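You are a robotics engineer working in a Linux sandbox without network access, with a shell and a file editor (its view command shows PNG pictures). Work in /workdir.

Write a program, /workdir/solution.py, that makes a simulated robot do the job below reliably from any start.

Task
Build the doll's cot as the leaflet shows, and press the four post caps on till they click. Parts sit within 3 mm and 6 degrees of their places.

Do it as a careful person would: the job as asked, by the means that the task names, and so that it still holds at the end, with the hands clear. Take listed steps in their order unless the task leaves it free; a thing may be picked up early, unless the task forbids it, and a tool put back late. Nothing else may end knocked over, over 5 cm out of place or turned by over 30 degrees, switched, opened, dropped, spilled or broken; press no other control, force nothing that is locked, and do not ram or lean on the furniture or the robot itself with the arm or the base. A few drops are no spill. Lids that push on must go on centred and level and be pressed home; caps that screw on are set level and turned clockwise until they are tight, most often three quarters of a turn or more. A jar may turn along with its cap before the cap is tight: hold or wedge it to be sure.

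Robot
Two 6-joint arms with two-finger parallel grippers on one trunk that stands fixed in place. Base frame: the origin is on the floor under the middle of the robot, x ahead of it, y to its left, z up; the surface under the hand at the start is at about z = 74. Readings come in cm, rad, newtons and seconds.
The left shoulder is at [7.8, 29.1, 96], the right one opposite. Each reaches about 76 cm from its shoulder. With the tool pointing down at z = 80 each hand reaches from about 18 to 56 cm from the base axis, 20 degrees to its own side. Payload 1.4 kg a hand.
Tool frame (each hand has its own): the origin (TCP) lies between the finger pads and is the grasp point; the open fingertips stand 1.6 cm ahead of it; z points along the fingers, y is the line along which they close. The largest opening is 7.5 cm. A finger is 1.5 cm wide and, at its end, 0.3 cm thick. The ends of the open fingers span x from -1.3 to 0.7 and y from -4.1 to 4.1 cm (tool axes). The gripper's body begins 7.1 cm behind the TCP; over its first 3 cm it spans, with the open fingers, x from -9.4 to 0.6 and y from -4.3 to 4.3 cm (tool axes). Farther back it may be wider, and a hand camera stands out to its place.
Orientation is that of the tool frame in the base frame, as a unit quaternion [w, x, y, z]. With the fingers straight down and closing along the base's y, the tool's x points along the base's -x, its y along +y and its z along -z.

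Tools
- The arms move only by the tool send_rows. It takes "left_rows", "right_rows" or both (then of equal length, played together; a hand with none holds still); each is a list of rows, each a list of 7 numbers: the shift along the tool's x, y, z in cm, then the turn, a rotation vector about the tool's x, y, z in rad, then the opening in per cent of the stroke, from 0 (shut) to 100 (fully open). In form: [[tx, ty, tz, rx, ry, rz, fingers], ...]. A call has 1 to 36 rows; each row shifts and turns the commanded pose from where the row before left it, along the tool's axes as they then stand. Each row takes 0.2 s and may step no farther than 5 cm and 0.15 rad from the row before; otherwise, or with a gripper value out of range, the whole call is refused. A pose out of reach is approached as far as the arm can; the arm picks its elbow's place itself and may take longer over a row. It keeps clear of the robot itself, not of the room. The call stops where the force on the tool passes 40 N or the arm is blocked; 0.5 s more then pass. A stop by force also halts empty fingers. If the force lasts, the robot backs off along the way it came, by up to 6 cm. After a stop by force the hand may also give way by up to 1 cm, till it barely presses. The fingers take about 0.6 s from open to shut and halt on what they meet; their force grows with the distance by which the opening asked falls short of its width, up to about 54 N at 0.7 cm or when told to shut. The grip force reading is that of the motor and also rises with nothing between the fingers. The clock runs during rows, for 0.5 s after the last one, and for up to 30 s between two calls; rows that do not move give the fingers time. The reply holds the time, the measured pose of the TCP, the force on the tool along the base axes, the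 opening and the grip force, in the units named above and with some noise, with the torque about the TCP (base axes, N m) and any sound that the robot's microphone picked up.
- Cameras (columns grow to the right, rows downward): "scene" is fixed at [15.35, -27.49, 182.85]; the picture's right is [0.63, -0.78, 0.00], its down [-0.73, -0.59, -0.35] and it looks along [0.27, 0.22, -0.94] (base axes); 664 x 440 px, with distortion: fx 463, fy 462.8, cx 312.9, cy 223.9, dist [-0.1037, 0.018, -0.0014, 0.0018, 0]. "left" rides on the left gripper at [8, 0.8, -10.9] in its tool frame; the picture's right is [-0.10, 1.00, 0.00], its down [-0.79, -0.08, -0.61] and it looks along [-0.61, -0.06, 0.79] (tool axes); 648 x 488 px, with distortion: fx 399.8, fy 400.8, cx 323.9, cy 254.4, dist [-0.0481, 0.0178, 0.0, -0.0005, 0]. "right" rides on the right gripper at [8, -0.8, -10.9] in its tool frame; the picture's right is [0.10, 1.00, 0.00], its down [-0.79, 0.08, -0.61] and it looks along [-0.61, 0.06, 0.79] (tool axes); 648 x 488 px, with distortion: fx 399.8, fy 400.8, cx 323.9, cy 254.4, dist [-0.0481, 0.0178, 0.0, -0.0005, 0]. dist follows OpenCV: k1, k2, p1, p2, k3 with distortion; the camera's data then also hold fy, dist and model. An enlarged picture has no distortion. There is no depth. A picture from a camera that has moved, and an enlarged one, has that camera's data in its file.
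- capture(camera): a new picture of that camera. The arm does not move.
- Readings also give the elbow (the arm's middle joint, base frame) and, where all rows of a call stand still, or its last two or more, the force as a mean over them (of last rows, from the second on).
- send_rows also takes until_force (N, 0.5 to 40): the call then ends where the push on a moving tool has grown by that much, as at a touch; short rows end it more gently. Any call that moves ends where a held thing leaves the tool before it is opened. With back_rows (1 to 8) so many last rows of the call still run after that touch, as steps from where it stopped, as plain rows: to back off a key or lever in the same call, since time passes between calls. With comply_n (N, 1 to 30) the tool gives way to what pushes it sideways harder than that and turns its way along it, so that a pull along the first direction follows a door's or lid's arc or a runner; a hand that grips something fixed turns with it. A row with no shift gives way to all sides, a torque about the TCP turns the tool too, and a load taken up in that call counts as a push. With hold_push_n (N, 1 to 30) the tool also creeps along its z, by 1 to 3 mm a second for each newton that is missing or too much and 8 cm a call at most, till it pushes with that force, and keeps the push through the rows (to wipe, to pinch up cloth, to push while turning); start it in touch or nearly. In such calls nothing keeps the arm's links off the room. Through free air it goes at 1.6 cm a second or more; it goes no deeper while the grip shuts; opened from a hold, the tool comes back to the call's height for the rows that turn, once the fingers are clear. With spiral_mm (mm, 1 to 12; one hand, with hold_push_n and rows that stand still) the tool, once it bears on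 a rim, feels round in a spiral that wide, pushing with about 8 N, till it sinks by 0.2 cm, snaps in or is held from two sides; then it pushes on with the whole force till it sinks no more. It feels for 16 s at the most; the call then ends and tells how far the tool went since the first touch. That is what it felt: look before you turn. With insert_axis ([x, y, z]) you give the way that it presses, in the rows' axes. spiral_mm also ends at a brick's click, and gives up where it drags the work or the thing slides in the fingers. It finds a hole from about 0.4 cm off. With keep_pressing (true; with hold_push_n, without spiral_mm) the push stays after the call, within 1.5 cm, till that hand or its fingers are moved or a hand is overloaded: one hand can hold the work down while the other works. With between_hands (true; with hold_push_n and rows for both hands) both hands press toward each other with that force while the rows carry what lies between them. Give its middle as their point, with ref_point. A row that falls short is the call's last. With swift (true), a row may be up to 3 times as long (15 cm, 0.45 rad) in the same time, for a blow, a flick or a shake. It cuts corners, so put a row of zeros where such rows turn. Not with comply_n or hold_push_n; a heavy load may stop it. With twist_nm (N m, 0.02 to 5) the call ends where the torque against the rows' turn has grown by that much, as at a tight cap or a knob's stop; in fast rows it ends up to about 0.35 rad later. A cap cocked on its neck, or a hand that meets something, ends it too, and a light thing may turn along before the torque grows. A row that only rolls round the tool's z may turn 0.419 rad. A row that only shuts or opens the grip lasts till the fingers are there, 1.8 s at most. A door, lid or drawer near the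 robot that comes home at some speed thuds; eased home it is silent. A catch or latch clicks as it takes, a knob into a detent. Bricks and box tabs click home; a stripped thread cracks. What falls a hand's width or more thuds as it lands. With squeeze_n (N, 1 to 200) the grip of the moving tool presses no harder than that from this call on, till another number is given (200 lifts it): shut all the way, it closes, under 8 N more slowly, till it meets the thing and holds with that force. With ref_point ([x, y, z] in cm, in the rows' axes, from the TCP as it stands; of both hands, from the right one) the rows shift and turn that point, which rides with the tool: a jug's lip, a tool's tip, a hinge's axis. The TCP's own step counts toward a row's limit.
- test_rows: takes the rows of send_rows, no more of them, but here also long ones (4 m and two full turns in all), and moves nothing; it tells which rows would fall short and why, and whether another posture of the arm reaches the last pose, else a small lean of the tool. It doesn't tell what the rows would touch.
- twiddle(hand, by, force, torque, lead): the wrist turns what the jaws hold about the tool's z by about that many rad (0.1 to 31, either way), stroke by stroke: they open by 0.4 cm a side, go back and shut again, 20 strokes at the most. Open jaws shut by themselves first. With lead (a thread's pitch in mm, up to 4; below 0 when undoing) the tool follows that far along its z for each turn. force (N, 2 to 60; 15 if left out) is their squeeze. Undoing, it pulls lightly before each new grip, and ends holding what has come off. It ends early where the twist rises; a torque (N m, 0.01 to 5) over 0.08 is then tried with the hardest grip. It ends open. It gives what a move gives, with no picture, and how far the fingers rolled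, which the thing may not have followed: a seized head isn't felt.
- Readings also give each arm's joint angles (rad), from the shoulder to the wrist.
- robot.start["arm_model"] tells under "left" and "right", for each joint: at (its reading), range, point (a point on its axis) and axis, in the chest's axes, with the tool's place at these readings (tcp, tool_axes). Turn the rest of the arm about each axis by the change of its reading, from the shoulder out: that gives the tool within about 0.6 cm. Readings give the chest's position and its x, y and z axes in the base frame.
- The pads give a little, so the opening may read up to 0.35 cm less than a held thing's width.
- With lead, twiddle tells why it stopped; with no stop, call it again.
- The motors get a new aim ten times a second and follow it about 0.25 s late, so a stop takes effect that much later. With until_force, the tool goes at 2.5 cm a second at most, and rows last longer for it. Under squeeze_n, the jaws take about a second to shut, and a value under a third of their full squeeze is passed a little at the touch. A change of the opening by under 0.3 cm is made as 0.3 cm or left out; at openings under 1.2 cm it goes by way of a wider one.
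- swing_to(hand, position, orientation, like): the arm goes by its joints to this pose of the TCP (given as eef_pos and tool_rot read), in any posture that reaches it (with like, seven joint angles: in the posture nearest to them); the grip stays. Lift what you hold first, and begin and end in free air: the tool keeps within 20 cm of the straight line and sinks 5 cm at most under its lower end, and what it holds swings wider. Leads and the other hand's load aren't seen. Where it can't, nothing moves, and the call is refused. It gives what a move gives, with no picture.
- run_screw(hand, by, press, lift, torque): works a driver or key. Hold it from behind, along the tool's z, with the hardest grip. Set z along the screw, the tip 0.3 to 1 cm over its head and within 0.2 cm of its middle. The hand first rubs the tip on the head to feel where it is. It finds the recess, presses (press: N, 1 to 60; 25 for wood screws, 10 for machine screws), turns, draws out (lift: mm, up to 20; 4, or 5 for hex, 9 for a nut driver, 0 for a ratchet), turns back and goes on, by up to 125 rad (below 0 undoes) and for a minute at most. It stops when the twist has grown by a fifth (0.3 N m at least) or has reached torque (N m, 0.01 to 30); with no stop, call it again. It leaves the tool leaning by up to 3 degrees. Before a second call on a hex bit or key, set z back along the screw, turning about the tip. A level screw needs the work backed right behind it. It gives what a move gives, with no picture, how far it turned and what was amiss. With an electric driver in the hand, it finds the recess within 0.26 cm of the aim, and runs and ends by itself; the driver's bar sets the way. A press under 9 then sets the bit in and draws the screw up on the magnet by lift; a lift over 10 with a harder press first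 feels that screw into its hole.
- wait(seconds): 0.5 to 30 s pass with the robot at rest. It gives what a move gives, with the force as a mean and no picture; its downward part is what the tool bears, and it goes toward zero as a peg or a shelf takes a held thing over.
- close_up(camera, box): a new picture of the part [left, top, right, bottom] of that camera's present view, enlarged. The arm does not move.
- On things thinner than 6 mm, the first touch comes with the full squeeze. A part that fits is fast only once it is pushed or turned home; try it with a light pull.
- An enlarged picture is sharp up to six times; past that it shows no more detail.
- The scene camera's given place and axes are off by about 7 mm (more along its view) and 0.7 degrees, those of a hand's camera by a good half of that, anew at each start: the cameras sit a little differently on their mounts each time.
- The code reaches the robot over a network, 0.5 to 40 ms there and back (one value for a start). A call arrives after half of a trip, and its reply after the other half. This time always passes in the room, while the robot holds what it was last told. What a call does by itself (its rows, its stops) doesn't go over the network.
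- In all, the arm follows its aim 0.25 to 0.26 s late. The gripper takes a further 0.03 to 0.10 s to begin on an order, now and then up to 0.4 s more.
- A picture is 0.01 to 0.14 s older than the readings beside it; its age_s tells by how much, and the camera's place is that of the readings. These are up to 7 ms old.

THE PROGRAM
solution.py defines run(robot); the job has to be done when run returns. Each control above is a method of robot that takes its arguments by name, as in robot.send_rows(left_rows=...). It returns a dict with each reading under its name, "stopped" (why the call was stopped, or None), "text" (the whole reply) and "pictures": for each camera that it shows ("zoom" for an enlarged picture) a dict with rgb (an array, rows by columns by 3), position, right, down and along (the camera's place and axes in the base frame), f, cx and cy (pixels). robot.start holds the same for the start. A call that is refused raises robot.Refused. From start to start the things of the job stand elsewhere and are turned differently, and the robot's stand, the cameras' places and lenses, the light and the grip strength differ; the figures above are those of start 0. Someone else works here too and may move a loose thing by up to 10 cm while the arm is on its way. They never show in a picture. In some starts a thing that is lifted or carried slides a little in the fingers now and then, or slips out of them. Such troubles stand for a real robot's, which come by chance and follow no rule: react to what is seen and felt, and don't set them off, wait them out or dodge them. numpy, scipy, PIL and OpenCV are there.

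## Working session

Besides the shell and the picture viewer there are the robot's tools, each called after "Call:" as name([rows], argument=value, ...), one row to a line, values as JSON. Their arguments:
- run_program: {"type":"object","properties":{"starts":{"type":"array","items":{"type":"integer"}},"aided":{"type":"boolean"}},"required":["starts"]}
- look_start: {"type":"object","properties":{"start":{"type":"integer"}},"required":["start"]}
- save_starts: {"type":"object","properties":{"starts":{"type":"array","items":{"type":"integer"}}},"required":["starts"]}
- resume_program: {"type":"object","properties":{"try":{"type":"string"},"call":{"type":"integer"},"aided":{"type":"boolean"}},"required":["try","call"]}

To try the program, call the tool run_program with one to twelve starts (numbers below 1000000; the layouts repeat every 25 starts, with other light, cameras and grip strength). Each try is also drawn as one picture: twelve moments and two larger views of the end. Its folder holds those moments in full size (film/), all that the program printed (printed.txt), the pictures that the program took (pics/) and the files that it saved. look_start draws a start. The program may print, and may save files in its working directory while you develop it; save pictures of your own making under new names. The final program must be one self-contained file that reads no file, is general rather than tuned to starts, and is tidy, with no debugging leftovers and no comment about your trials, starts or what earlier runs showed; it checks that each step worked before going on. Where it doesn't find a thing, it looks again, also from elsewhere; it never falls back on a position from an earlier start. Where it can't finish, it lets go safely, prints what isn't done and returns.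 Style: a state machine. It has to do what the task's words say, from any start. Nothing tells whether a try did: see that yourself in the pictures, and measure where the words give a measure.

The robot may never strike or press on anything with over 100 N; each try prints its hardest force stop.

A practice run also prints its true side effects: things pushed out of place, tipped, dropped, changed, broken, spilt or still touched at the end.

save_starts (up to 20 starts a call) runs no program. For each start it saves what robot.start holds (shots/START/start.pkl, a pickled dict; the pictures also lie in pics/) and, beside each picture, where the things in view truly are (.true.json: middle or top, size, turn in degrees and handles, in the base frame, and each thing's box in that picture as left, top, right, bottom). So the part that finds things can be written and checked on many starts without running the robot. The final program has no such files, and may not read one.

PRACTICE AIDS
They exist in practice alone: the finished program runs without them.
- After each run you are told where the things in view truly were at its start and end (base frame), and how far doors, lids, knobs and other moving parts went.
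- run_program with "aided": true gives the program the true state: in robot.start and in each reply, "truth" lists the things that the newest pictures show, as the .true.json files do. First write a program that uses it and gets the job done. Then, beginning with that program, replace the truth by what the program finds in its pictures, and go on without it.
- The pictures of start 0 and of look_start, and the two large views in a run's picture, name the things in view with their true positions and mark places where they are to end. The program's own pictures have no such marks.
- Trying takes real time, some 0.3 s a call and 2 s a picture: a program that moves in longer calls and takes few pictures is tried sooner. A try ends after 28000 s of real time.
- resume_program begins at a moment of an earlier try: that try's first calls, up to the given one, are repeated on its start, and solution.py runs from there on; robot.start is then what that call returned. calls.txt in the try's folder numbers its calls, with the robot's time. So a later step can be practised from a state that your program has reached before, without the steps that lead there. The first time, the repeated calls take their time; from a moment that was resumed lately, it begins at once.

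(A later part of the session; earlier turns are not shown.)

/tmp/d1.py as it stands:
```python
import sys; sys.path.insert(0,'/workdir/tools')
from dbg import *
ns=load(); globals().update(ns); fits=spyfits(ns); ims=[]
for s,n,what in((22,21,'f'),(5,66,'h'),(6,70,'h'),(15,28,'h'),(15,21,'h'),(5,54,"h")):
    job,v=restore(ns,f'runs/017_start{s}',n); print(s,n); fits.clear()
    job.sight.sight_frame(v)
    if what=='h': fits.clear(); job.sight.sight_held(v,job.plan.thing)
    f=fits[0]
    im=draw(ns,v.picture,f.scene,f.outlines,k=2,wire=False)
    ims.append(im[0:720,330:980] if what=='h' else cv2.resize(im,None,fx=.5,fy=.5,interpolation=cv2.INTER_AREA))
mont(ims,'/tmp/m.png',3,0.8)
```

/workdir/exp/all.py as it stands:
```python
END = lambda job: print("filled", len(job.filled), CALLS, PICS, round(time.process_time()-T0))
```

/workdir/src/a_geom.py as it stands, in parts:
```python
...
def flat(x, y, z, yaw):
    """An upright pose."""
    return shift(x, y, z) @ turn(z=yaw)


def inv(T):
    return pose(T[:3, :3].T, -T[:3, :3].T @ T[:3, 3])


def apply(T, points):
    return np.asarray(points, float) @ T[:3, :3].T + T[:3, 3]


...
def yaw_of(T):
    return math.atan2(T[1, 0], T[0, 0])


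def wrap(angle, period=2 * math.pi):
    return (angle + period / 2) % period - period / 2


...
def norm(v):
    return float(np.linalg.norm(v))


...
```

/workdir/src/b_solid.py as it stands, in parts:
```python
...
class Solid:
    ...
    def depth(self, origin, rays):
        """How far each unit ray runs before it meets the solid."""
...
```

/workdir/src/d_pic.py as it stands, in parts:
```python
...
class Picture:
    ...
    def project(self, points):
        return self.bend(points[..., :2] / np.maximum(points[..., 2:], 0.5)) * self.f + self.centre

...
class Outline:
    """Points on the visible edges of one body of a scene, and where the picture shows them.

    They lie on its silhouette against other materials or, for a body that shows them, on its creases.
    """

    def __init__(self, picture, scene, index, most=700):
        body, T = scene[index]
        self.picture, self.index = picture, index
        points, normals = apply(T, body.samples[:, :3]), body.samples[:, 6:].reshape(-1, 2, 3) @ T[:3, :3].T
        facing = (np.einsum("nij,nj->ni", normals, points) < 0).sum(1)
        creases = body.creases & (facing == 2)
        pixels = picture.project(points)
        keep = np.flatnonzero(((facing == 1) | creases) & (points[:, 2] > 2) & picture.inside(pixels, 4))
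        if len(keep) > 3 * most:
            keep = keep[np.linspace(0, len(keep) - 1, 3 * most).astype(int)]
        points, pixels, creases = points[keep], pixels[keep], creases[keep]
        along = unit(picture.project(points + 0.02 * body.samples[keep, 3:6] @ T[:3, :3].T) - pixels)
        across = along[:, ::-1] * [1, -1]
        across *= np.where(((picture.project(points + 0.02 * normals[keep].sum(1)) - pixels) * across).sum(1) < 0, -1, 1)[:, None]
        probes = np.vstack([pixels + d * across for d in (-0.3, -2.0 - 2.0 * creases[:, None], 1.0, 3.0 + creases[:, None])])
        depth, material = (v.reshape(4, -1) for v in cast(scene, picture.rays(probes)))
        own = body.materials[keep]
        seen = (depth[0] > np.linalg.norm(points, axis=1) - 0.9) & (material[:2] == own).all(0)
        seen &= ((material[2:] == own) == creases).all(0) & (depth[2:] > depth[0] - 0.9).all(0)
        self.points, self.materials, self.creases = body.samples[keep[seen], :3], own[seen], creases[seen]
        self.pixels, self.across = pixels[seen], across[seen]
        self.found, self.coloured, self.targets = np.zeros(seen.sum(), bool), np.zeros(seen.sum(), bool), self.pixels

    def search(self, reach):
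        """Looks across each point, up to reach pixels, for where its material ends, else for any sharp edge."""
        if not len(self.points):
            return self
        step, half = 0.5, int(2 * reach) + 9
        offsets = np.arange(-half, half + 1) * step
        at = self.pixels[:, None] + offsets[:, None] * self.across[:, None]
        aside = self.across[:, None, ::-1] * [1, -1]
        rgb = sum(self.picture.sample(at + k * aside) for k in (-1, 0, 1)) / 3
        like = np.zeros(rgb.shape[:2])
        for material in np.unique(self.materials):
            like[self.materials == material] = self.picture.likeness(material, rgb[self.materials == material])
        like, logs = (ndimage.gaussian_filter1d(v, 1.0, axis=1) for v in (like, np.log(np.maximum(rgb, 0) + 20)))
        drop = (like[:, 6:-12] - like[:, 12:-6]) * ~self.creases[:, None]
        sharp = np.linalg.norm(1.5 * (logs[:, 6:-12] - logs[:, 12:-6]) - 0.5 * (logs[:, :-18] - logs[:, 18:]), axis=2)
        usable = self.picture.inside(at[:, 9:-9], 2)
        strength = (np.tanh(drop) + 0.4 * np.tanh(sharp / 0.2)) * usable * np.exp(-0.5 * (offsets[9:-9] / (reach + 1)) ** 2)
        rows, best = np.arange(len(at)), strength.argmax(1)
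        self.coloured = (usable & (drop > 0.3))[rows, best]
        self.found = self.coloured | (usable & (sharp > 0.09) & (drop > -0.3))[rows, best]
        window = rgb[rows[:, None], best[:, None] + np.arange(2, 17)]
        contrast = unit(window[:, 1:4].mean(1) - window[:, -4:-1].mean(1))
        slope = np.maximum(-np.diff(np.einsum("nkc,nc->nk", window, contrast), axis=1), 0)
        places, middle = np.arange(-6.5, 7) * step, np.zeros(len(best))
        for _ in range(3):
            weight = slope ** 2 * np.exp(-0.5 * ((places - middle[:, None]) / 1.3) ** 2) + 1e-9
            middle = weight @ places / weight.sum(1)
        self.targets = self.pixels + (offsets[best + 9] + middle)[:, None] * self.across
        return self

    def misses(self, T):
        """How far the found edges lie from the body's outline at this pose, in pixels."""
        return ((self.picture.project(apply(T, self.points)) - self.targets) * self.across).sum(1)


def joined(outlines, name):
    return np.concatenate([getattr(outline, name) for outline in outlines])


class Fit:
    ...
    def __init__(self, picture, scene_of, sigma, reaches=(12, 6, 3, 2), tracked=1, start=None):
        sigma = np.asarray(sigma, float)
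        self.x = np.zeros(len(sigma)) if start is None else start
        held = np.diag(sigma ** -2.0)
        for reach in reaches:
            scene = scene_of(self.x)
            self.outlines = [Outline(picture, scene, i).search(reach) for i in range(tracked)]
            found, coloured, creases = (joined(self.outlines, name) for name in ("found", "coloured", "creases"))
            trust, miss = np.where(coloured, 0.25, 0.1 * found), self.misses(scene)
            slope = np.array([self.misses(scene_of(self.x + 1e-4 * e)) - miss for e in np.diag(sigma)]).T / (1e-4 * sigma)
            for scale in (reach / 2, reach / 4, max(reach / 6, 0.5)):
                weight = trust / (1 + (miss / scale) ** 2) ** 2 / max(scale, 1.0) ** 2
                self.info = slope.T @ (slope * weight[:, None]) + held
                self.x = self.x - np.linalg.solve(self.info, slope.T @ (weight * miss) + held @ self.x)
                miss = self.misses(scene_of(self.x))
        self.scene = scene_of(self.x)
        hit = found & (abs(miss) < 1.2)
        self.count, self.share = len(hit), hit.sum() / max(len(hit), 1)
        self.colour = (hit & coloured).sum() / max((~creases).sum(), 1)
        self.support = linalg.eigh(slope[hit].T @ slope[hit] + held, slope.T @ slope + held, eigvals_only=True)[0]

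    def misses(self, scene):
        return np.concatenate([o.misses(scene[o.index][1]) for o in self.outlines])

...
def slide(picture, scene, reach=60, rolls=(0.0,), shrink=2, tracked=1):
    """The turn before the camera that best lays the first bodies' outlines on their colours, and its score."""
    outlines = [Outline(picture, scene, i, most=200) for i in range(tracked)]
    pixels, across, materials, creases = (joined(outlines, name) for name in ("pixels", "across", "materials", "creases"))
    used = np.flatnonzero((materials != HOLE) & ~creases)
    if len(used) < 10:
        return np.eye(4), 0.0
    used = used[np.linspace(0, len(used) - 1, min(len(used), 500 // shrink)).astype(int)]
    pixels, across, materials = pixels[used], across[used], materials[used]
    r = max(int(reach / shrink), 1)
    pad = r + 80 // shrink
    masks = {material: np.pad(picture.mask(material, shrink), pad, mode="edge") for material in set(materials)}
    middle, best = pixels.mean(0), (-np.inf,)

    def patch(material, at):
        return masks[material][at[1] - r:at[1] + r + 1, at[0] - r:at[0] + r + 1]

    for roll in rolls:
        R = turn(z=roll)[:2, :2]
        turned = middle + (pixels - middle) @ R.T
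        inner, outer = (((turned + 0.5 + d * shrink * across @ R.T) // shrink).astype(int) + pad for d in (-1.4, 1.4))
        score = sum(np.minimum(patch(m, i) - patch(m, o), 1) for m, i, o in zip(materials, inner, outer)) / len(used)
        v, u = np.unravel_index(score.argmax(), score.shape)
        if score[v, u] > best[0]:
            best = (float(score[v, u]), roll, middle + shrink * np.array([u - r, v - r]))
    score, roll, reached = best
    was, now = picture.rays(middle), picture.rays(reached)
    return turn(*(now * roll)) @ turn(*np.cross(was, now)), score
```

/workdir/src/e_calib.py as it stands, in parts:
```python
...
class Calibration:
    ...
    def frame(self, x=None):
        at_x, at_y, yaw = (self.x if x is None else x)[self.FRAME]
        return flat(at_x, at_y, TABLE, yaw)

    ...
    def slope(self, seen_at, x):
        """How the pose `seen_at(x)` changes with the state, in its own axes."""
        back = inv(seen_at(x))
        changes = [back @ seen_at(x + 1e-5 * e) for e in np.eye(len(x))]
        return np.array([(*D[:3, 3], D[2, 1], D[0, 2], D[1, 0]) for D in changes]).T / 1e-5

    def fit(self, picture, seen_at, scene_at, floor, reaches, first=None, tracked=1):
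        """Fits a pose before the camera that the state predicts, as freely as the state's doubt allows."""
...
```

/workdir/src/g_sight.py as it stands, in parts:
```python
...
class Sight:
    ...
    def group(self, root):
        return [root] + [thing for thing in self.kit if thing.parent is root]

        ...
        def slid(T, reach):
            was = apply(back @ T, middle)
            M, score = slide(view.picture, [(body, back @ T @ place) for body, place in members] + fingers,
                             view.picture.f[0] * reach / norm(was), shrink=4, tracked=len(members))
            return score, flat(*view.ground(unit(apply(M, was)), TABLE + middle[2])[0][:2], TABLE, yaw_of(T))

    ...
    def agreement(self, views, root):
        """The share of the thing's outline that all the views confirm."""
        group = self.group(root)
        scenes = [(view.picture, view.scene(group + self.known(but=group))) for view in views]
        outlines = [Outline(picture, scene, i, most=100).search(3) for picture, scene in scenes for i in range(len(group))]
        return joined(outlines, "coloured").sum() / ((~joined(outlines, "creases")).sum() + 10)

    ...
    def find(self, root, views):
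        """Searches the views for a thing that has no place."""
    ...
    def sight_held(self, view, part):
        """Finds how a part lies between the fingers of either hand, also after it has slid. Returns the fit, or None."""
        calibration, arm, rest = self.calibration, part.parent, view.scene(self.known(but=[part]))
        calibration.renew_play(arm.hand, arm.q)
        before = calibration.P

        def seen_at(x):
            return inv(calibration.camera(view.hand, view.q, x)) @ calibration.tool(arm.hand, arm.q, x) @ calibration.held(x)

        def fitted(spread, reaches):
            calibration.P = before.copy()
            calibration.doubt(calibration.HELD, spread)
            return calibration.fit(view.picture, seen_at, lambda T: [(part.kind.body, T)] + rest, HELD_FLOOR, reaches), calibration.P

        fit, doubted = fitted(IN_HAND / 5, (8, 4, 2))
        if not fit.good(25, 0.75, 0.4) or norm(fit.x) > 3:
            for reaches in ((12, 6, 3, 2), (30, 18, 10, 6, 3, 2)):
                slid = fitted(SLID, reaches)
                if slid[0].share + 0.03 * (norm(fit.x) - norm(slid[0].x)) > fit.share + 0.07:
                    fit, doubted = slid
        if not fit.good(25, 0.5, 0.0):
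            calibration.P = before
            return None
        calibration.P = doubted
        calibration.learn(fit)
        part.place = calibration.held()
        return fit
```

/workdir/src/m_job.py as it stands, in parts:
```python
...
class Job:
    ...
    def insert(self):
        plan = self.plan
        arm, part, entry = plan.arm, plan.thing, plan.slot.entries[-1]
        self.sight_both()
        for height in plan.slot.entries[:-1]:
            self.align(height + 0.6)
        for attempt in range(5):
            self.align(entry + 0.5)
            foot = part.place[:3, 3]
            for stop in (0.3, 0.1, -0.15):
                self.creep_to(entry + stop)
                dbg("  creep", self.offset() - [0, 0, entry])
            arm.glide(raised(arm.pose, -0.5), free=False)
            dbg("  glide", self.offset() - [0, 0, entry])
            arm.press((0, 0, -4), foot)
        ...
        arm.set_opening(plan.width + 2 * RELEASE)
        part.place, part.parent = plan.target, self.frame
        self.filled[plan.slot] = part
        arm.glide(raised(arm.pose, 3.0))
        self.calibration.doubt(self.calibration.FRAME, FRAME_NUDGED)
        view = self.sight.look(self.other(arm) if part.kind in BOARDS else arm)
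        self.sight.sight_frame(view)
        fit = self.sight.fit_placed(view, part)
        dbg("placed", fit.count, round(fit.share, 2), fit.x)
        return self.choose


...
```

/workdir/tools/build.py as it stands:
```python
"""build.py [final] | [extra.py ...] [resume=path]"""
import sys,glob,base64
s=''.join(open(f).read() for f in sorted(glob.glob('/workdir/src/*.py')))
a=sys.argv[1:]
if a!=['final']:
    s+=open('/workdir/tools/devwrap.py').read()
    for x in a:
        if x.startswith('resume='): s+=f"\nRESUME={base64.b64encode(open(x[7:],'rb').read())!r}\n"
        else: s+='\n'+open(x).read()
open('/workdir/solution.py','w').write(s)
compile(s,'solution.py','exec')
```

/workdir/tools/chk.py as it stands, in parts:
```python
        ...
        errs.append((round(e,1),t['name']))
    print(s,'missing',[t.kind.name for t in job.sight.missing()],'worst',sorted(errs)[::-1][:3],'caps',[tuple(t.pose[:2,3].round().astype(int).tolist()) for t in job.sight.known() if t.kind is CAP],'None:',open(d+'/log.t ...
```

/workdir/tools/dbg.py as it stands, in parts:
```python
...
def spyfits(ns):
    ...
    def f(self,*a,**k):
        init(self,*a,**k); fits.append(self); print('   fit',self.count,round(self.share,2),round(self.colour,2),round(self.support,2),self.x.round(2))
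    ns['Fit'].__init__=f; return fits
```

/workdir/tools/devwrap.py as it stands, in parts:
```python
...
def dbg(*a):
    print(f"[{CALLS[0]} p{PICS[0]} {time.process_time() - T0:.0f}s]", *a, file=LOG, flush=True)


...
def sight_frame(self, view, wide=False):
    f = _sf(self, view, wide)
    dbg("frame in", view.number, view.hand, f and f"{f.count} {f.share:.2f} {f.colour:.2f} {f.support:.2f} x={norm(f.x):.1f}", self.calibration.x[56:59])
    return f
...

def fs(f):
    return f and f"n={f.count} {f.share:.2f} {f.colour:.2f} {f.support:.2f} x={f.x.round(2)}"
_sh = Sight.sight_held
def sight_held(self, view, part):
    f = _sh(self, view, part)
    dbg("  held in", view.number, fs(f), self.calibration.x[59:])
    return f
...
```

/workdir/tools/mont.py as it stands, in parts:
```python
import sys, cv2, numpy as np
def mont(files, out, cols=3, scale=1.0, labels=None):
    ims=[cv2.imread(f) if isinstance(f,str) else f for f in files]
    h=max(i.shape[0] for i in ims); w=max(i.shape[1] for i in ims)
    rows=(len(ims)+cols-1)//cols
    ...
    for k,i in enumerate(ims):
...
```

View /tmp/m.png

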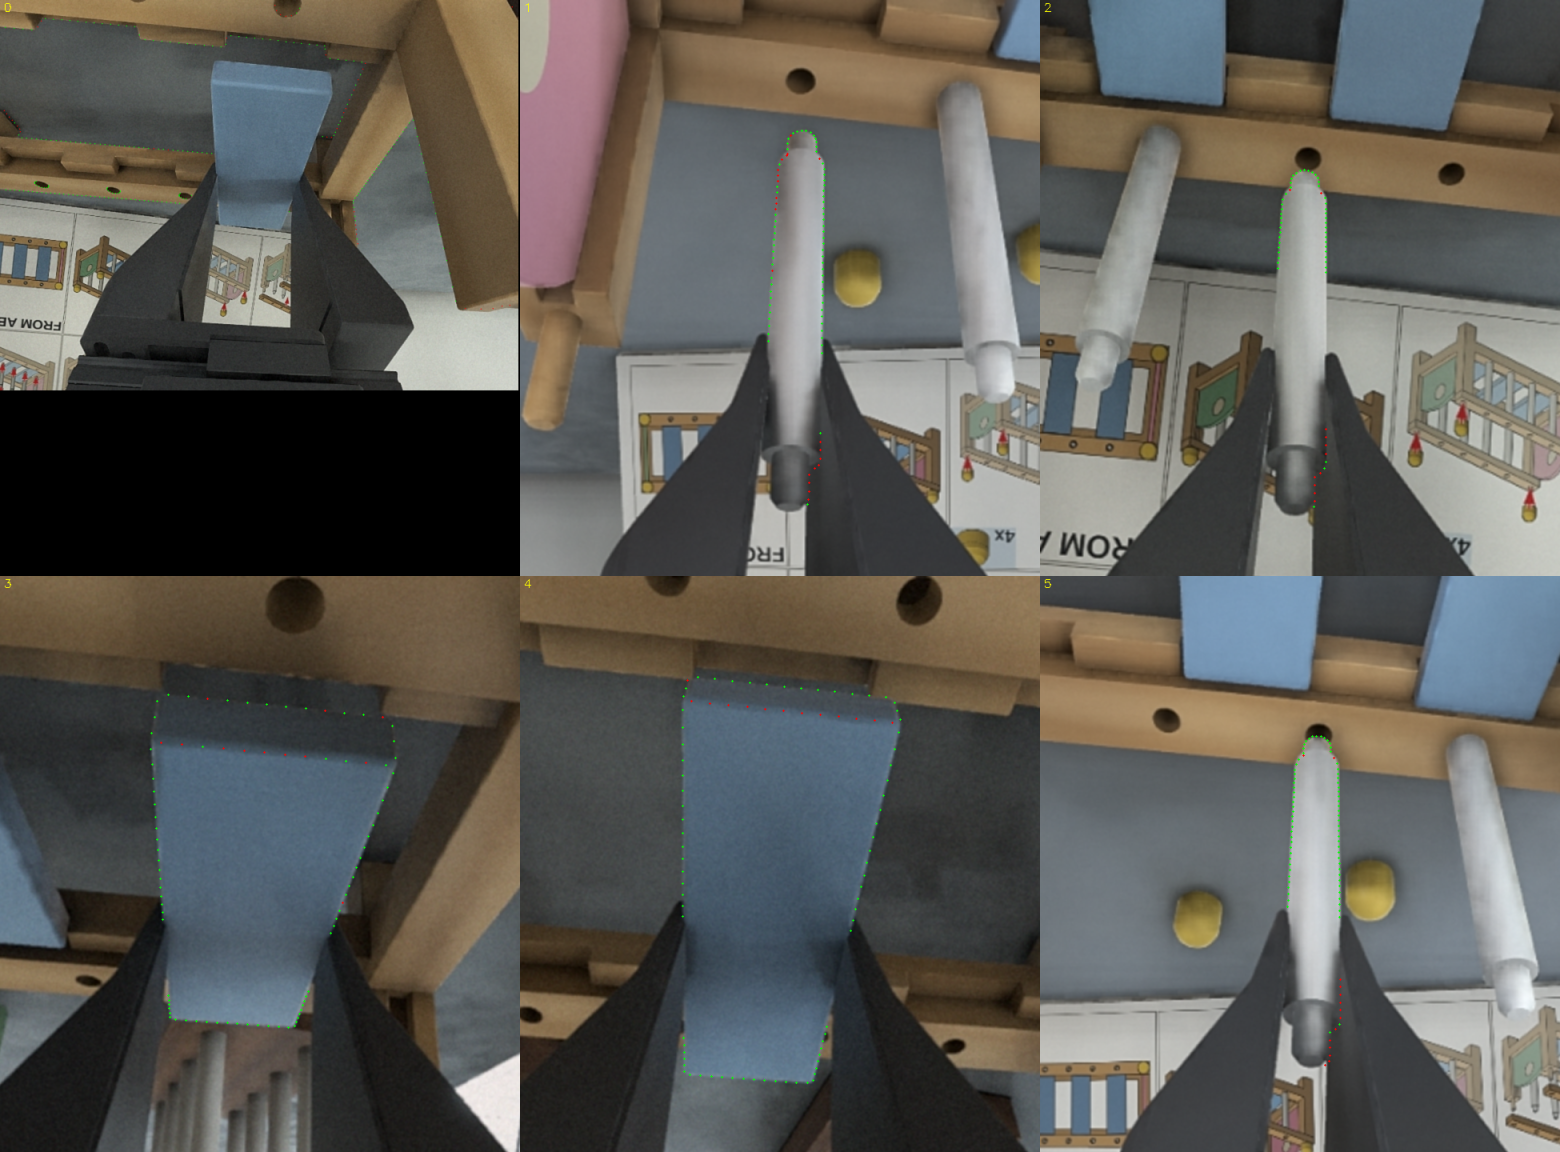

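```bash
cd /workdir && python3 - <<'E'
s=open('src/d_pic.py').read()
s=s.replace('''    They lie on its silhouette against other materials or, for a body that shows them, on its creases.
''','''    They lie on its silhouette and its creases. The `faint` ones have the same material on both sides.
''')
s=s.replace('''        seen &= ((material[2:] == own) == creases).all(0) & (depth[2:] > depth[0] - 0.9).all(0)
        self.points, self.materials, self.creases = body.samples[keep[seen], :3], own[seen], creases[seen]
''','''        alike, behind = material[2:] == own, depth[2:].min(0) - np.minimum(depth[0], 1e3)
        seen &= (behind > -0.9) & np.where(creases, alike.all(0), ~alike.any(0) | (behind > 1.5))
        self.points, self.materials, self.faint = body.samples[keep[seen], :3], own[seen], alike.any(0)[seen]
        self.blur = np.hypot(0.9, 0.025 * picture.f[0] / points[seen, 2])
''')
s=s.replace("~self.creases[:, None]","~self.faint[:, None]")
s=s.replace('''        """How far the found edges lie from the body's outline at this pose, in pixels."""
        return ((self.picture.project(apply(T, self.points)) - self.targets) * self.across).sum(1)''','''        """How far the found edges lie from the body's outline at this pose; one is what blur and rounded edges explain."""
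        return ((self.picture.project(apply(T, self.points)) - self.targets) * self.across).sum(1) / self.blur''')
s=s.replace('''found, coloured, creases = (joined(self.outlines, name) for name in ("found", "coloured", "creases"))''','''found, coloured, faint = (joined(self.outlines, name) for name in ("found", "coloured", "faint"))''')
a=s.index("        self.count, self.share = len(hit)"); b=s.index("    def misses(self, scene):")
s=s[:a]+'''        due = hit | ~faint
        self.count, self.hits, self.share = due.sum(), hit.sum(), hit.sum() / max(due.sum(), 1)
        self.colour = (hit & coloured).sum() / max((~faint).sum(), 1)
        self.support = linalg.eigh(slope[hit].T @ slope[hit] + held, slope[due].T @ slope[due] + held, eigvals_only=True)[0]

'''+s[b:]
s=s.replace('''materials, creases = (joined(outlines, name) for name in ("pixels", "across", "materials", "creases"))''','''materials, faint = (joined(outlines, name) for name in ("pixels", "across", "materials", "faint"))''').replace("& ~creases)\n    if len(used)","& ~faint)\n    if len(used)")
open('src/d_pic.py','w').write(s)
s=open('src/g_sight.py').read()
s=s.replace('joined(outlines, "creases")','joined(outlines, "faint")')
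s=s.replace("if slid[0].share + 0.03 * (norm(fit.x) - norm(slid[0].x)) > fit.share + 0.07:","if slid[0].hits > 1.07 * fit.hits + 3 * (norm(slid[0].x) - norm(fit.x)):")
open('src/g_sight.py','w').write(s)
E
sed -i "s/print('   fit',self.count,/print('   fit',self.count,self.hits,/" tools/dbg.py; python3 /tmp/d1.py
```

```text
22 21
   fit 288 263 0.91 0.9 0.38 [ 1.64 -0.07  1.32 -0.53  0.39  0.06]
5 66
   fit 175 174 0.99 0.99 0.94 [-0.77  0.17 -0.29  0.16  0.04 -0.3 ]
   fit 106 90 0.85 0.51 0.66 [-0.08  0.04 -0.    0.1  -0.18  0.02]
   fit 112 91 0.81 0.47 0.55 [-0.06  0.02  0.07  0.26 -0.01  0.01]
   fit 111 91 0.82 0.47 0.56 [-0.06  0.02  0.07  0.26 -0.01  0.01]
6 70
   fit 320 301 0.94 0.94 0.83 [-1.1  -0.04 -0.22  0.07 -0.07 -0.24]
   fit 96 90 0.94 0.84 0.67 [ 0.09 -0.13  0.03 -0.11  0.12  0.01]
15 28
   fit 262 234 0.89 0.77 0.7 [ 0.1   0.16  0.21  0.15 -0.29  0.01]
   fit 88 84 0.95 0.81 0.76 [ 0.04 -0.1  -0.03  0.06  0.06  0.03]
15 21
   fit 425 371 0.87 0.84 0.61 [-0.59  0.18  0.11  0.15 -0.19  0.29]
   fit 85 85 1.0 0.79 1.0 [ 0.16 -0.17  0.1   0.11  0.03  0.01]
5 54
   fit 301 284 0.94 0.94 0.72 [-0.23 -0.26  0.5  -0.21 -0.08 -0.16]
   fit 103 86 0.83 0.79 0.29 [ 0.05 -0.21 -0.08  0.13 -0.06  0.03]
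   fit 111 96 0.86 0.84 0.5 [ 0.05 -0.    0.17  0.4   0.08 -0.01]
   fit 111 96 0.86 0.84 0.5 [ 0.05 -0.    0.17  0.4   0.08 -0.01]
```

View /tmp/m.png

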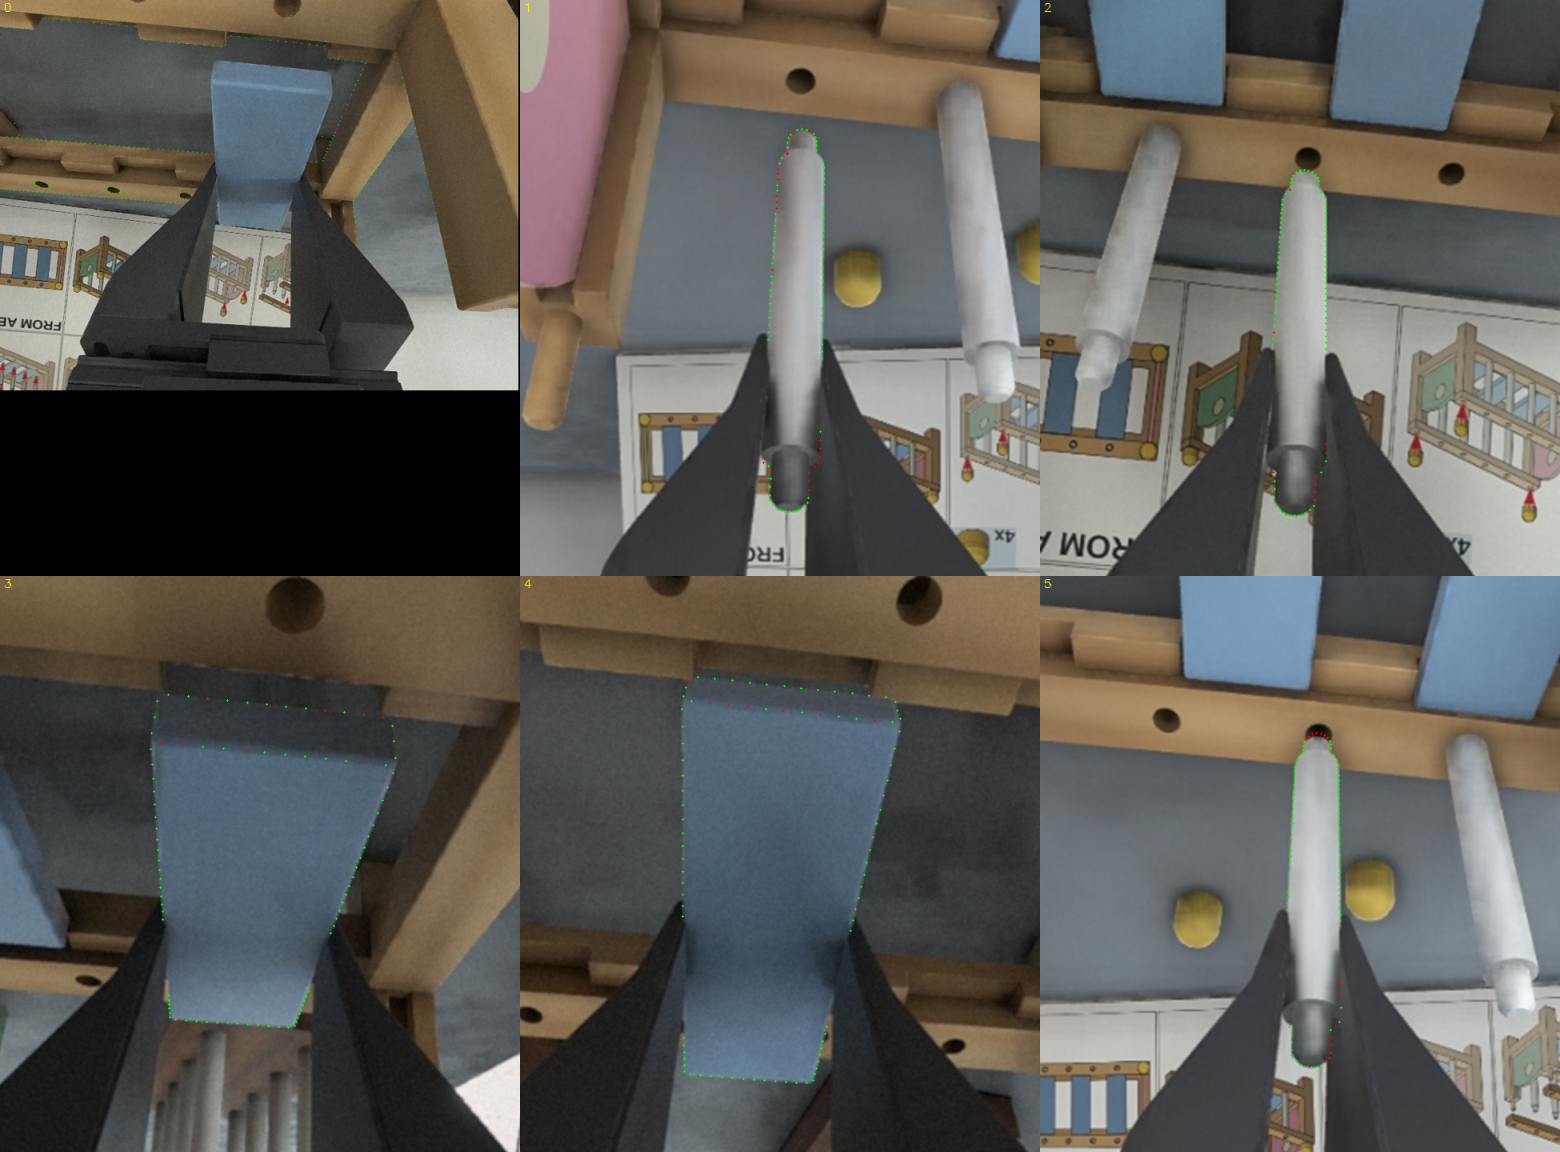

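```bash
cd /workdir && sed -i 's/if slid\[0\].hits > 1.07 \* fit.hits/if slid[0].hits > 1.18 * fit.hits/' src/g_sight.py && python3 - <<'E'
s=open('/workdir/tools/devwrap.py').read()
s=s.replace('''    dbg("  held in", view.number, fs(f), self.calibration.x[59:])''','''    dbg("  held in", view.number, fs(f), self.calibration.x[59:], "ERR", truth_error(self, part))''')
s=s.replace('''def fs(f):''','''def truth_error(sight, part):
    """estimated minus true centre of the part, in the frame's axes"""
    th = sight.link.robot.last_truth or []
    F = [t for t in th if t["name"] == "cot frame"]
    if not F:
        return None
    yaw = math.radians(F[0]["yaw"]); own = yaw_of(sight.frame.pose)
    T = flat(*F[0]["centre"][:2], 74, own + wrap(yaw - own, math.pi))
    mine = apply(inv(sight.frame.pose) @ part.pose, (0, 0, part.kind.height / 2))
    best = min(th, key=lambda t: norm(apply(inv(T), t["centre"]) - mine) + 9 * (t is F[0]))
    return (mine - apply(inv(T), best["centre"])).round(2), best["tilt"]


def fs(f):''')
s=s.replace("x={f.x.round(2)}","x={norm(f.x):.1f}")
open('/workdir/tools/devwrap.py','w').write(s)
s=open('/workdir/src/m_job.py').read()
s=s.replace('dbg("placed", fit.count, round(fit.share, 2), fit.x)','dbg("placed", fit.count, round(fit.share, 2), fit.x, truth_error(self.sight, part))')
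s=s.replace("for attempt in range(5):","for attempt in range(7):")
open('/workdir/src/m_job.py','w').write(s)
E
python3 tools/build.py exp/all.py && echo ok
```

```text
ok
```

Call:
run_program(starts=[22,5,6,15], aided=true)

```text
start 22: the program ran to its end; ended at 1156 s after 828 calls; force stops 0; side effects: cot cap2 is still touched; picture: runs/018_start22/film.png
truly, at the start (base frame, cm): cot frame middle [41.5, -24.5, 82.0], turned -90.0 degrees; bed slat middle [53.9, -41.3, 74.5], turned -7.0 degrees; bed slat middle [60.5, -59.3, 74.5], turned -140.0 degrees; headboard middle [50.8, 9.9, 80.2], turned -92.0 degrees; footboard middle [50.6, 2.3, 78.7], turned -92.0 degrees; cot spindle middle [34.7, 7.5, 80.6], turned 173.0 degrees; cot spindle middle [34.2, 3.0, 80.6], turned 173.0 degrees; cot spindle middle [33.6, -1.4, 80.6], turned 173.0 degrees; cot spindle middle [33.1, -5.9, 80.6], turned 173.0 degrees; cot spindle middle [39.6, 6.9, 80.6], turned 173.0 degrees; cot spindle middle [39.1, 2.4, 80.6], turned 173.0 degrees; cot spindle middle [38.6, -2.0, 80.6], turned 173.0 degrees; cot spindle middle [38.0, -6.5, 80.6], turned 173.0 degrees; top rail middle [30.3, -57.3, 74.7], turned -89.0 degrees; top rail middle [39.1, -54.9, 74.7], turned 93.0 degrees; post cap middle [27.0, -18.6, 75.2], turned -71.0 degrees
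truly, at the end (base frame, cm): cot frame middle [42.1, -24.3, 82.0], turned -87.0 degrees; bed slat middle [41.9, -17.5, 78.3], turned 93.0 degrees; bed slat middle [60.5, -59.3, 74.5], turned -140.0 degrees; bed slat middle [42.1, -24.3, 78.3], turned -87.0 degrees; headboard middle [42.0, -13.6, 84.4], turned -91.0 degrees; footboard middle [42.7, -36.1, 82.9], turned -87.0 degrees; cot spindle middle [35.6, -22.3, 83.2], turned 47.0 degrees; cot spindle middle [48.6, -26.3, 83.2], turned 137.0 degrees; cot spindle middle [48.8, -30.9, 83.2], turned 93.0 degrees; cot spindle middle [35.4, -17.7, 83.2], turned 138.0 degrees; cot spindle middle [48.1, -17.1, 83.2], turned 93.0 degrees; cot spindle middle [48.4, -21.7, 83.2], turned 138.0 degrees; top rail middle [35.7, -24.6, 88.2], turned 93.0 degrees; top rail middle [48.5, -24.0, 88.3], turned 93.0 degrees; post cap middle [35.0, -12.7, 92.8], turned -57.0 degrees; post cap middle [47.9, -12.1, 90.2], turned -94.0 degrees
EXC state()
                                                         ~~~~~^^
  File "solution.py", line 1659, in insert
    self.sight_both()
    ~~~~~~~~~~~~~~~^^
  File "solution.py", line 1631, in sight_both
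    raise Trouble("the frame is out of sight")
<run_path>.Trouble: the frame is out of sight

filled 17 [828] [149] 78

start 5: the program ran to its end; ended at 298 s after 174 calls; force stops 0; side effects: none; picture: runs/018_start5/film.png
truly, at the start (base frame, cm): cot frame middle [37.0, -24.7, 82.0], turned -102.0 degrees; bed slat middle [47.3, -46.3, 74.5], turned 63.0 degrees; bed slat middle [58.4, -42.3, 74.5], turned -162.0 degrees; bed slat middle [63.5, -59.7, 74.5], turned 18.0 degrees; headboard middle [50.1, 6.1, 80.2], turned -86.0 degrees; footboard middle [50.7, -1.5, 78.7], turned -86.0 degrees; cot spindle middle [34.6, 16.6, 80.6], turned 180.0 degrees; cot spindle middle [34.6, 12.1, 80.6], turned 180.0 degrees; cot spindle middle [34.6, 7.6, 80.6], turned 180.0 degrees; cot spindle middle [34.6, 3.1, 80.6], turned 180.0 degrees; cot spindle middle [39.6, 16.6, 80.6], turned 180.0 degrees; cot spindle middle [39.6, 12.1, 80.6], turned 180.0 degrees; cot spindle middle [39.6, 7.6, 80.6], turned 180.0 degrees; cot spindle middle [39.6, 3.1, 80.6], turned 180.0 degrees; top rail middle [29.7, -56.5, 74.7], turned -96.0 degrees; top rail middle [41.0, -65.4, 74.7], turned 71.0 degrees
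truly, at the end (base frame, cm): cot frame middle [37.0, -24.7, 82.0], turned -102.0 degrees; bed slat middle [47.3, -46.3, 74.5], turned 63.0 degrees; bed slat middle [38.3, -18.0, 78.3], turned -102.0 degrees; bed slat middle [63.5, -59.7, 74.5], turned 18.0 degrees; headboard middle [34.6, -36.3, 84.4], turned -102.0 degrees; footboard middle [39.4, -13.0, 82.9], turned -102.0 degrees; cot spindle middle [34.6, 16.6, 80.6], turned 180.0 degrees; cot spindle middle [34.6, 12.1, 80.6], turned 180.0 degrees; cot spindle middle [34.6, 7.6, 80.6], turned 180.0 degrees; cot spindle middle [34.6, 3.1, 80.6], turned 180.0 degrees; cot spindle middle [39.6, 16.6, 80.6], turned 180.0 degrees; cot spindle middle [39.6, 12.1, 80.6], turned 180.0 degrees; cot spindle middle [39.6, 7.6, 80.6], turned 180.0 degrees; cot spindle middle [39.6, 3.1, 80.6], turned 180.0 degrees; top rail middle [29.7, -56.5, 74.7], turned -96.0 degrees; top rail middle [41.0, -65.4, 74.7], turned 71.0 degrees
EXC .follow(path, still=1)
           ~~~~~~~~~~~^^^^^^^^^^^^^^^
  File "solution.py", line 919, in follow
    words = self.send(aims, still)
  File "solution.py", line 899, in send
    raise Trouble(f"the {self.hand} arm {reply['stopped'] or 'fell short'}")
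<run_path>.Trouble: the right arm fell short

filled 3 [174] [39] 30

start 6: the program ran to its end; ended at 398 s after 314 calls; force stops 0; side effects: cot head is still touched; picture: runs/018_start6/film.png
truly, at the start (base frame, cm): cot frame middle [42.1, -14.1, 82.0], turned 91.0 degrees; bed slat middle [44.9, -39.0, 74.5], turned -160.0 degrees; bed slat middle [59.3, -48.8, 74.5], turned -53.0 degrees; bed slat middle [43.6, -59.9, 74.5], turned -106.0 degrees; headboard middle [44.0, 11.2, 80.2], turned -102.0 degrees; footboard middle [42.4, 3.7, 78.7], turned -102.0 degrees; cot spindle middle [26.0, 20.0, 80.6], turned 174.0 degrees; cot spindle middle [25.5, 15.5, 80.6], turned 174.0 degrees; cot spindle middle [25.1, 11.1, 80.6], turned 174.0 degrees; cot spindle middle [24.6, 6.6, 80.6], turned 174.0 degrees; cot spindle middle [30.9, 19.5, 80.6], turned 174.0 degrees; cot spindle middle [30.5, 15.0, 80.6], turned 174.0 degrees; cot spindle middle [30.0, 10.6, 80.6], turned 174.0 degrees; cot spindle middle [29.6, 6.1, 80.6], turned 174.0 degrees; top rail middle [27.3, -42.2, 74.7], turned -95.0 degrees; top rail middle [32.2, -49.4, 74.7], turned -90.0 degrees
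truly, at the end (base frame, cm): cot frame middle [42.1, -14.1, 82.0], turned 91.0 degrees; bed slat middle [42.0, -14.1, 78.3], turned -89.0 degrees; bed slat middle [59.3, -48.8, 74.5], turned -53.0 degrees; bed slat middle [43.3, -66.5, 74.5], turned -113.0 degrees; headboard middle [41.6, -2.3, 94.3], turned -89.0 degrees; footboard middle [42.3, -25.9, 82.9], turned -88.0 degrees; cot spindle middle [26.0, 20.0, 80.6], turned 174.0 degrees; cot spindle middle [25.5, 15.5, 80.6], turned 174.0 degrees; cot spindle middle [25.1, 11.1, 80.6], turned 174.0 degrees; cot spindle middle [24.6, 6.6, 80.6], turned 174.0 degrees; cot spindle middle [30.9, 19.5, 80.6], turned 174.0 degrees; cot spindle middle [30.5, 15.0, 80.6], turned 174.0 degrees; cot spindle middle [30.0, 10.6, 80.6], turned 174.0 degrees; cot spindle middle [29.6, 6.1, 80.6], turned 174.0 degrees; top rail middle [27.3, -42.2, 74.7], turned -95.0 degrees; top rail middle [32.2, -49.4, 74.7], turned -90.0 degrees
EXC , line 1824, in run
    state = job.step(state) if hasattr(job, "step") else state()
                                                         ~~~~~^^
  File "solution.py", line 1678, in insert
    raise Trouble(f"the {part.kind.name} does not go in")
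<run_path>.Trouble: the headboard does not go in

filled 2 [314] [85] 41

start 15: the program ran to its end; ended at 441 s after 297 calls; force stops 0; side effects: cot bar2 is still touched; picture: runs/018_start15/film.png
truly, at the start (base frame, cm): cot frame middle [46.1, -3.0, 82.0], turned 8.0 degrees; bed slat middle [43.1, -29.5, 74.5], turned -83.0 degrees; bed slat middle [55.6, -35.8, 74.5], turned -109.0 degrees; bed slat middle [43.7, -41.5, 74.5], turned 14.0 degrees; headboard middle [56.3, 21.0, 80.2], turned -119.0 degrees; footboard middle [52.6, 14.3, 78.7], turned -119.0 degrees; cot spindle middle [33.1, 26.6, 80.6], turned 177.0 degrees; cot spindle middle [32.8, 22.1, 80.6], turned 177.0 degrees; cot spindle middle [32.6, 17.6, 80.6], turned 177.0 degrees; cot spindle middle [32.3, 13.1, 80.6], turned 177.0 degrees; cot spindle middle [38.1, 26.3, 80.6], turned 177.0 degrees; cot spindle middle [37.8, 21.8, 80.6], turned 177.0 degrees; cot spindle middle [37.6, 17.3, 80.6], turned 177.0 degrees; cot spindle middle [37.3, 12.8, 80.6], turned 177.0 degrees; top rail middle [34.0, -40.1, 74.7], turned -91.0 degrees; top rail middle [28.9, -42.5, 74.7], turned -91.0 degrees
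truly, at the end (base frame, cm): cot frame middle [46.1, -3.0, 82.0], turned 9.0 degrees; bed slat middle [46.1, -3.0, 78.3], turned 9.0 degrees; bed slat middle [39.4, -4.1, 78.3], turned 9.0 degrees; bed slat middle [43.7, -41.5, 74.5], turned 14.0 degrees; headboard middle [57.8, -1.3, 84.4], turned -171.0 degrees; footboard middle [34.3, -4.8, 82.9], turned -171.0 degrees; cot spindle middle [33.0, 26.5, 80.6], turned 177.0 degrees; cot spindle middle [32.8, 22.0, 80.6], turned 177.0 degrees; cot spindle middle [51.9, 4.4, 85.9], turned 144.0 degrees; cot spindle middle [53.9, -8.3, 83.2], turned 121.0 degrees; cot spindle middle [38.0, 26.2, 80.6], turned 177.0 degrees; cot spindle middle [37.8, 21.7, 80.6], turned 177.0 degrees; cot spindle middle [37.5, 17.2, 80.6], turned 177.0 degrees; cot spindle middle [37.3, 12.7, 80.6], turned 177.0 degrees; top rail middle [34.0, -40.1, 74.7], turned -91.0 degrees; top rail middle [28.9, -42.5, 74.7], turned -91.0 degrees
EXC state()
                                                         ~~~~~^^
  File "solution.py", line 1659, in insert
    self.sight_both()
    ~~~~~~~~~~~~~~~^^
  File "solution.py", line 1631, in sight_both
    raise Trouble("the frame is out of sight")
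<run_path>.Trouble: the frame is out of sight

filled 5 [297] [66] 34
```

```bash
cd /workdir; cat > tools/brief.py <<'E'
"""brief.py DIR : one line for each part"""
import sys,re
for d in sys.argv[1:]:
    print(d); line=''
    for l in open(d+'/log.txt'):
        m=re.match(r'\[(\d+) p(\d+) \d+s\] (.*)',l)
        if not m: 
            if 'Trouble:' in l or 'Error' in l: line+=' !!'+l.strip()[-70:]
            continue
        c,p,t=m.groups(); t=re.sub(r' +',' ',t).strip().replace('[ ','[')
        if t.startswith('== take') or t.startswith('== drag'):
            print(line); line=f'{c}/p{p} '+re.sub(r' at \[.*\]','',t[3:]).replace('take ','')+' :'
        elif t.startswith('== ') and t[3:] not in('grip','carry','insert','choose'): line+=' <'+t[3:]+'>'
        elif t.startswith('press'): line+=' P%.1f'%float(re.findall(r'-?[\d.]+',t)[2])
        elif t.startswith('home'): line+=' H%.2f'%float(re.findall(r'-?[\d.]+',t)[2])
        elif t.startswith('held'): e=re.search(r'ERR \(array\((\[.*\])\)',t); last=e and e.group(1).replace(' ',''); line+=' None' if 'None' in t[:22] else ''
        elif t.startswith('creep') and last: line+=' '+last; last=None
        elif t.startswith('placed'): line+=' placed'+t[t.find('(array')+7:].replace(' ','') if 'array' in t else ' placed'
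        elif t.startswith(('TEXT','STOPPED','TROUBLE','NOTE')): line+=' '+t[:110]
    print(line)
E
python3 tools/brief.py runs/018_start{22,5,6,15}
```

```text
runs/018_start22
 <survey> <calibrate>
48/p19 right slat [53. -42.] to [6.8 -0. 3.8] pitch 0.45 cost 2.8 : [0.06,-0.14,-0.05] P-0.5 H0.25 H-0.17 placed[-0.,-0.,0.]),0)
75/p23 right slat [46. -70.] to [-0. 0. 3.8] pitch 0.60 cost 2.3 : [0.01,-0.12,-0.03] P-1.1 H-0.21 placed[0.,-0.1,0.]),0)
106/p27 left headboard [50. 10.] to [11.9 -0. 5. ] pitch 1.05 cost 2.0 : [0.13,-0.07,-0.09] P-0.3 [0.09,-0.05,-0.08] P-0.4 [0.21,-0.05,-0.21] P-0.4 [0.19,-0.1,-0.14] P-0.5 H-0.37 placed[1.21,0.46,-0.]),3)
230/p59 right footboard [49. 2.] to [-11.9 0. 5. ] pitch 0.30 cost 2.5 : [-0.02,-0.08,-0.03] P-1.7 H-0.22 placed[0.02,-0.02,0.02]),0)
287/p71 right spindle [32. -6.] to [-6.9 -6.4 3.8] pitch 0.15 cost 1.4 : [-0.02,-0.12,-0.15] P-1.4 H-0.17 placed[0.05,0.05,-0.05]),0)
316/p75 right spindle [33. -1.] to [-2.3 -6.4 3.8] pitch 0.15 cost 1.5 : [-0.03,0.04,-0.17] P-1.3 H-0.13 placed[0.04,-0.01,-0.05]),0)
358/p81 right spindle [37. -6.] to [2.3 -6.4 3.8] pitch 0.15 cost 1.5 : [-0.03,0.09,-0.04] P-1.3 H-0.10 placed[0.03,0.03,-0.05]),0)
384/p85 right spindle [38. -2.] to [6.9 -6.4 3.8] pitch 0.15 cost 1.6 : [-0.,-0.04,-0.06] P-1.3 H-0.09 placed[0.02,-0.03,-0.05]),0)
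424/p91 right spindle [33. 3.] to [-6.9 6.4 3.8] pitch 0.15 cost 1.5 : [0.04,0.08,-0.07] P-1.2 H0.02 placed[-0.02,0.03,-0.05]),0)
463/p97 right spindle [38. 2.] to [-2.3 6.4 3.8] pitch 0.00 cost 1.5 : [-0.02,0.04,-0.02] P-1.3 H-0.10 placed[-0.03,-0.03,-0.05]),0)
502/p103 right spindle [34. 8.] to [2.3 6.4 3.8] pitch 0.00 cost 1.6 : [-0.02,-0.05,-0.09] P-0.3 [0.06,-0.07,-0.07] P-1.3 H-0.04 placed[0.06,0.01,-0.05]),0)
556/p111 right spindle [39. 7.] to [6.9 6.4 3.8] pitch 0.30 cost 1.8 : [-0.04,0.02,-0.04] P-0.2 [-0.03,0.06,0.02] P-1.2 H0.02 placed[0.06,0.05,-0.05]),0)
608/p119 right top rail [38. -55.] to [0. -6.4 13.5] pitch 0.00 cost 1.8 : [-0.03,0.03,0.17] P-2.1 H0.12 H-0.00 placed[0.04,0.01,-0.1]),0)
641/p124 right top rail [29. -57.] to [0. 6.4 13.5] pitch 0.00 cost 1.5 : [-0.05,0.08,0.06] P-1.6 H-0.02 placed[-0.04,-0.01,0.]),0)
675/p129 right post cap [26. -0.] to [-11.9 -6.4 14.9] pitch 0.00 cost 2.1 : [-4.92,0.04,8.46] P-1.4 H-0.20 H-0.36 H-0.57 H-0.69 H-0.97 H-1.12 placed[-4.95,0.05,6.9]),0)
711/p133 right post cap [23. -51.] to [11.9 -6.4 14.9] pitch 0.00 cost 2.6 : [1.29,-5.91,7.32] P-0.2 [1.23,-6.,7.28] P-1.2 H-0.10 H-0.26 H-0.39 H-0.61 H-0.89 H-1.43 placed[1.21,-5.94,5.7]),3)
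773/p142 right post cap [26. -18.] to [-11.9 6.4 14.9] pitch 0.00 cost 2.2 : [-5.09,0.04,8.48] P-1.1 H-0.06 H-0.14 H-0.30 H-0.40 H-0.51 H-0.90 placed[-5.03,-0.07,6.9]),0)
814/p147 right post cap [27. -13.] to [11.9 6.4 14.9] pitch 0.00 cost 2.8 : !!<run_path>.Trouble: the frame is out of sight
runs/018_start5
 <survey> <calibrate>
48/p19 right slat [58. -43.] to [6.8 -0. 3.8] pitch 0.45 cost 2.6 : [-0.03,-0.12,0.] P-0.5 H0.29 H0.25 H0.09 placed[-0.02,-0.12,0.]),0)
79/p23 right footboard [51. -2.] to [11.9 0. 5. ] pitch 0.60 cost 1.3 : [-0.14,-0.1,-0.09] P-1.7 H-0.25 placed[-0.04,-0.09,0.02]),0)
123/p31 right headboard [50. 6.] to [-11.9 -0. 5. ] pitch 0.60 cost 2.2 : [-0.05,-0.03,0.] P-1.6 H-0.11 placed[-0.05,0.06,-0.]),0)
170/p39 right spindle [35. 3.] to [6.9 -6.4 3.8] pitch 0.15 cost 1.6 : TEXT ["right hand out of reach, approached as far as the arm can: row 6 (row 6: the arm would meet the robot's !!<run_path>.Trouble: the right arm fell short
runs/018_start6
 <survey> <calibrate>
48/p19 right slat [43. -59.] to [-6.8 -0. 3.8] pitch 0.45 cost 1.8 :
51/p20 right slat [44. -39.] to [0. 0. 3.8] pitch 0.00 cost 1.1 : [-0.02,-0.11,-0.06] P-1.3 H-0.07 placed[-0.,-0.1,0.]),0)
77/p24 right footboard [42. 4.] to [-11.9 0. 5. ] pitch 0.30 cost 1.7 : [-0.06,-0.05,-0.05] P-1.5 H-0.05 placed[-0.1,-0.01,0.02]),0)
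119/p32 left headboard [44. 11.] to [11.9 -0. 5. ] pitch 0.60 cost 1.9 : [0.12,-0.14,-0.05] P-0.2 [0.08,-0.14,-0.14] P-0.2 [0.17,-0.22,-0.12] P-0.2 [0.17,-0.17,-0.16] P-0.2 [0.1,-0.19,-0.15] P-0.3 [0.22,-0.17,-0.11] P-0.2 [0.17,-0.22,-0.24] P-0.3 !!<run_path>.Trouble: the headboard does not go in
runs/018_start15
 <survey> <calibrate>
47/p19 right slat [43. -30.] to [-0. -0. 3.8] pitch 0.15 cost 1.6 : [-0.01,0.04,-0.05] P-1.3 H-0.08 placed[0.,-0.,0.]),0)
74/p23 right slat [55. -36.] to [-6.8 0. 3.8] pitch 0.45 cost 1.9 : [0.04,0.13,-0.06] P-1.3 H0.03 placed[0.09,0.14,0.]),0)
116/p29 left headboard [56. 21.] to [11.9 -0. 5. ] pitch 1.20 cost 3.3 : [0.04,-0.14,-0.01] P-1.4 H-0.28 placed[0.08,0.15,-0.]),0)
181/p43 left footboard [52. 14.] to [-11.9 -0. 5. ] pitch 0.45 cost 1.4 : [0.05,-0.08,-0.02] P-1.0 H-0.11 placed[-0.06,-0.05,0.02]),0)
250/p59 right spindle [32. 13.] to [6.9 -6.4 3.8] pitch 0.60 cost 2.0 : [0.07,0.09,-0.09] P-1.3 H-0.12 placed[0.03,0.05,-0.05]),0)
285/p64 right spindle [33. 17.] to [6.9 6.4 3.8] pitch 0.75 cost 2.2 : !!<run_path>.Trouble: the frame is out of sight
```

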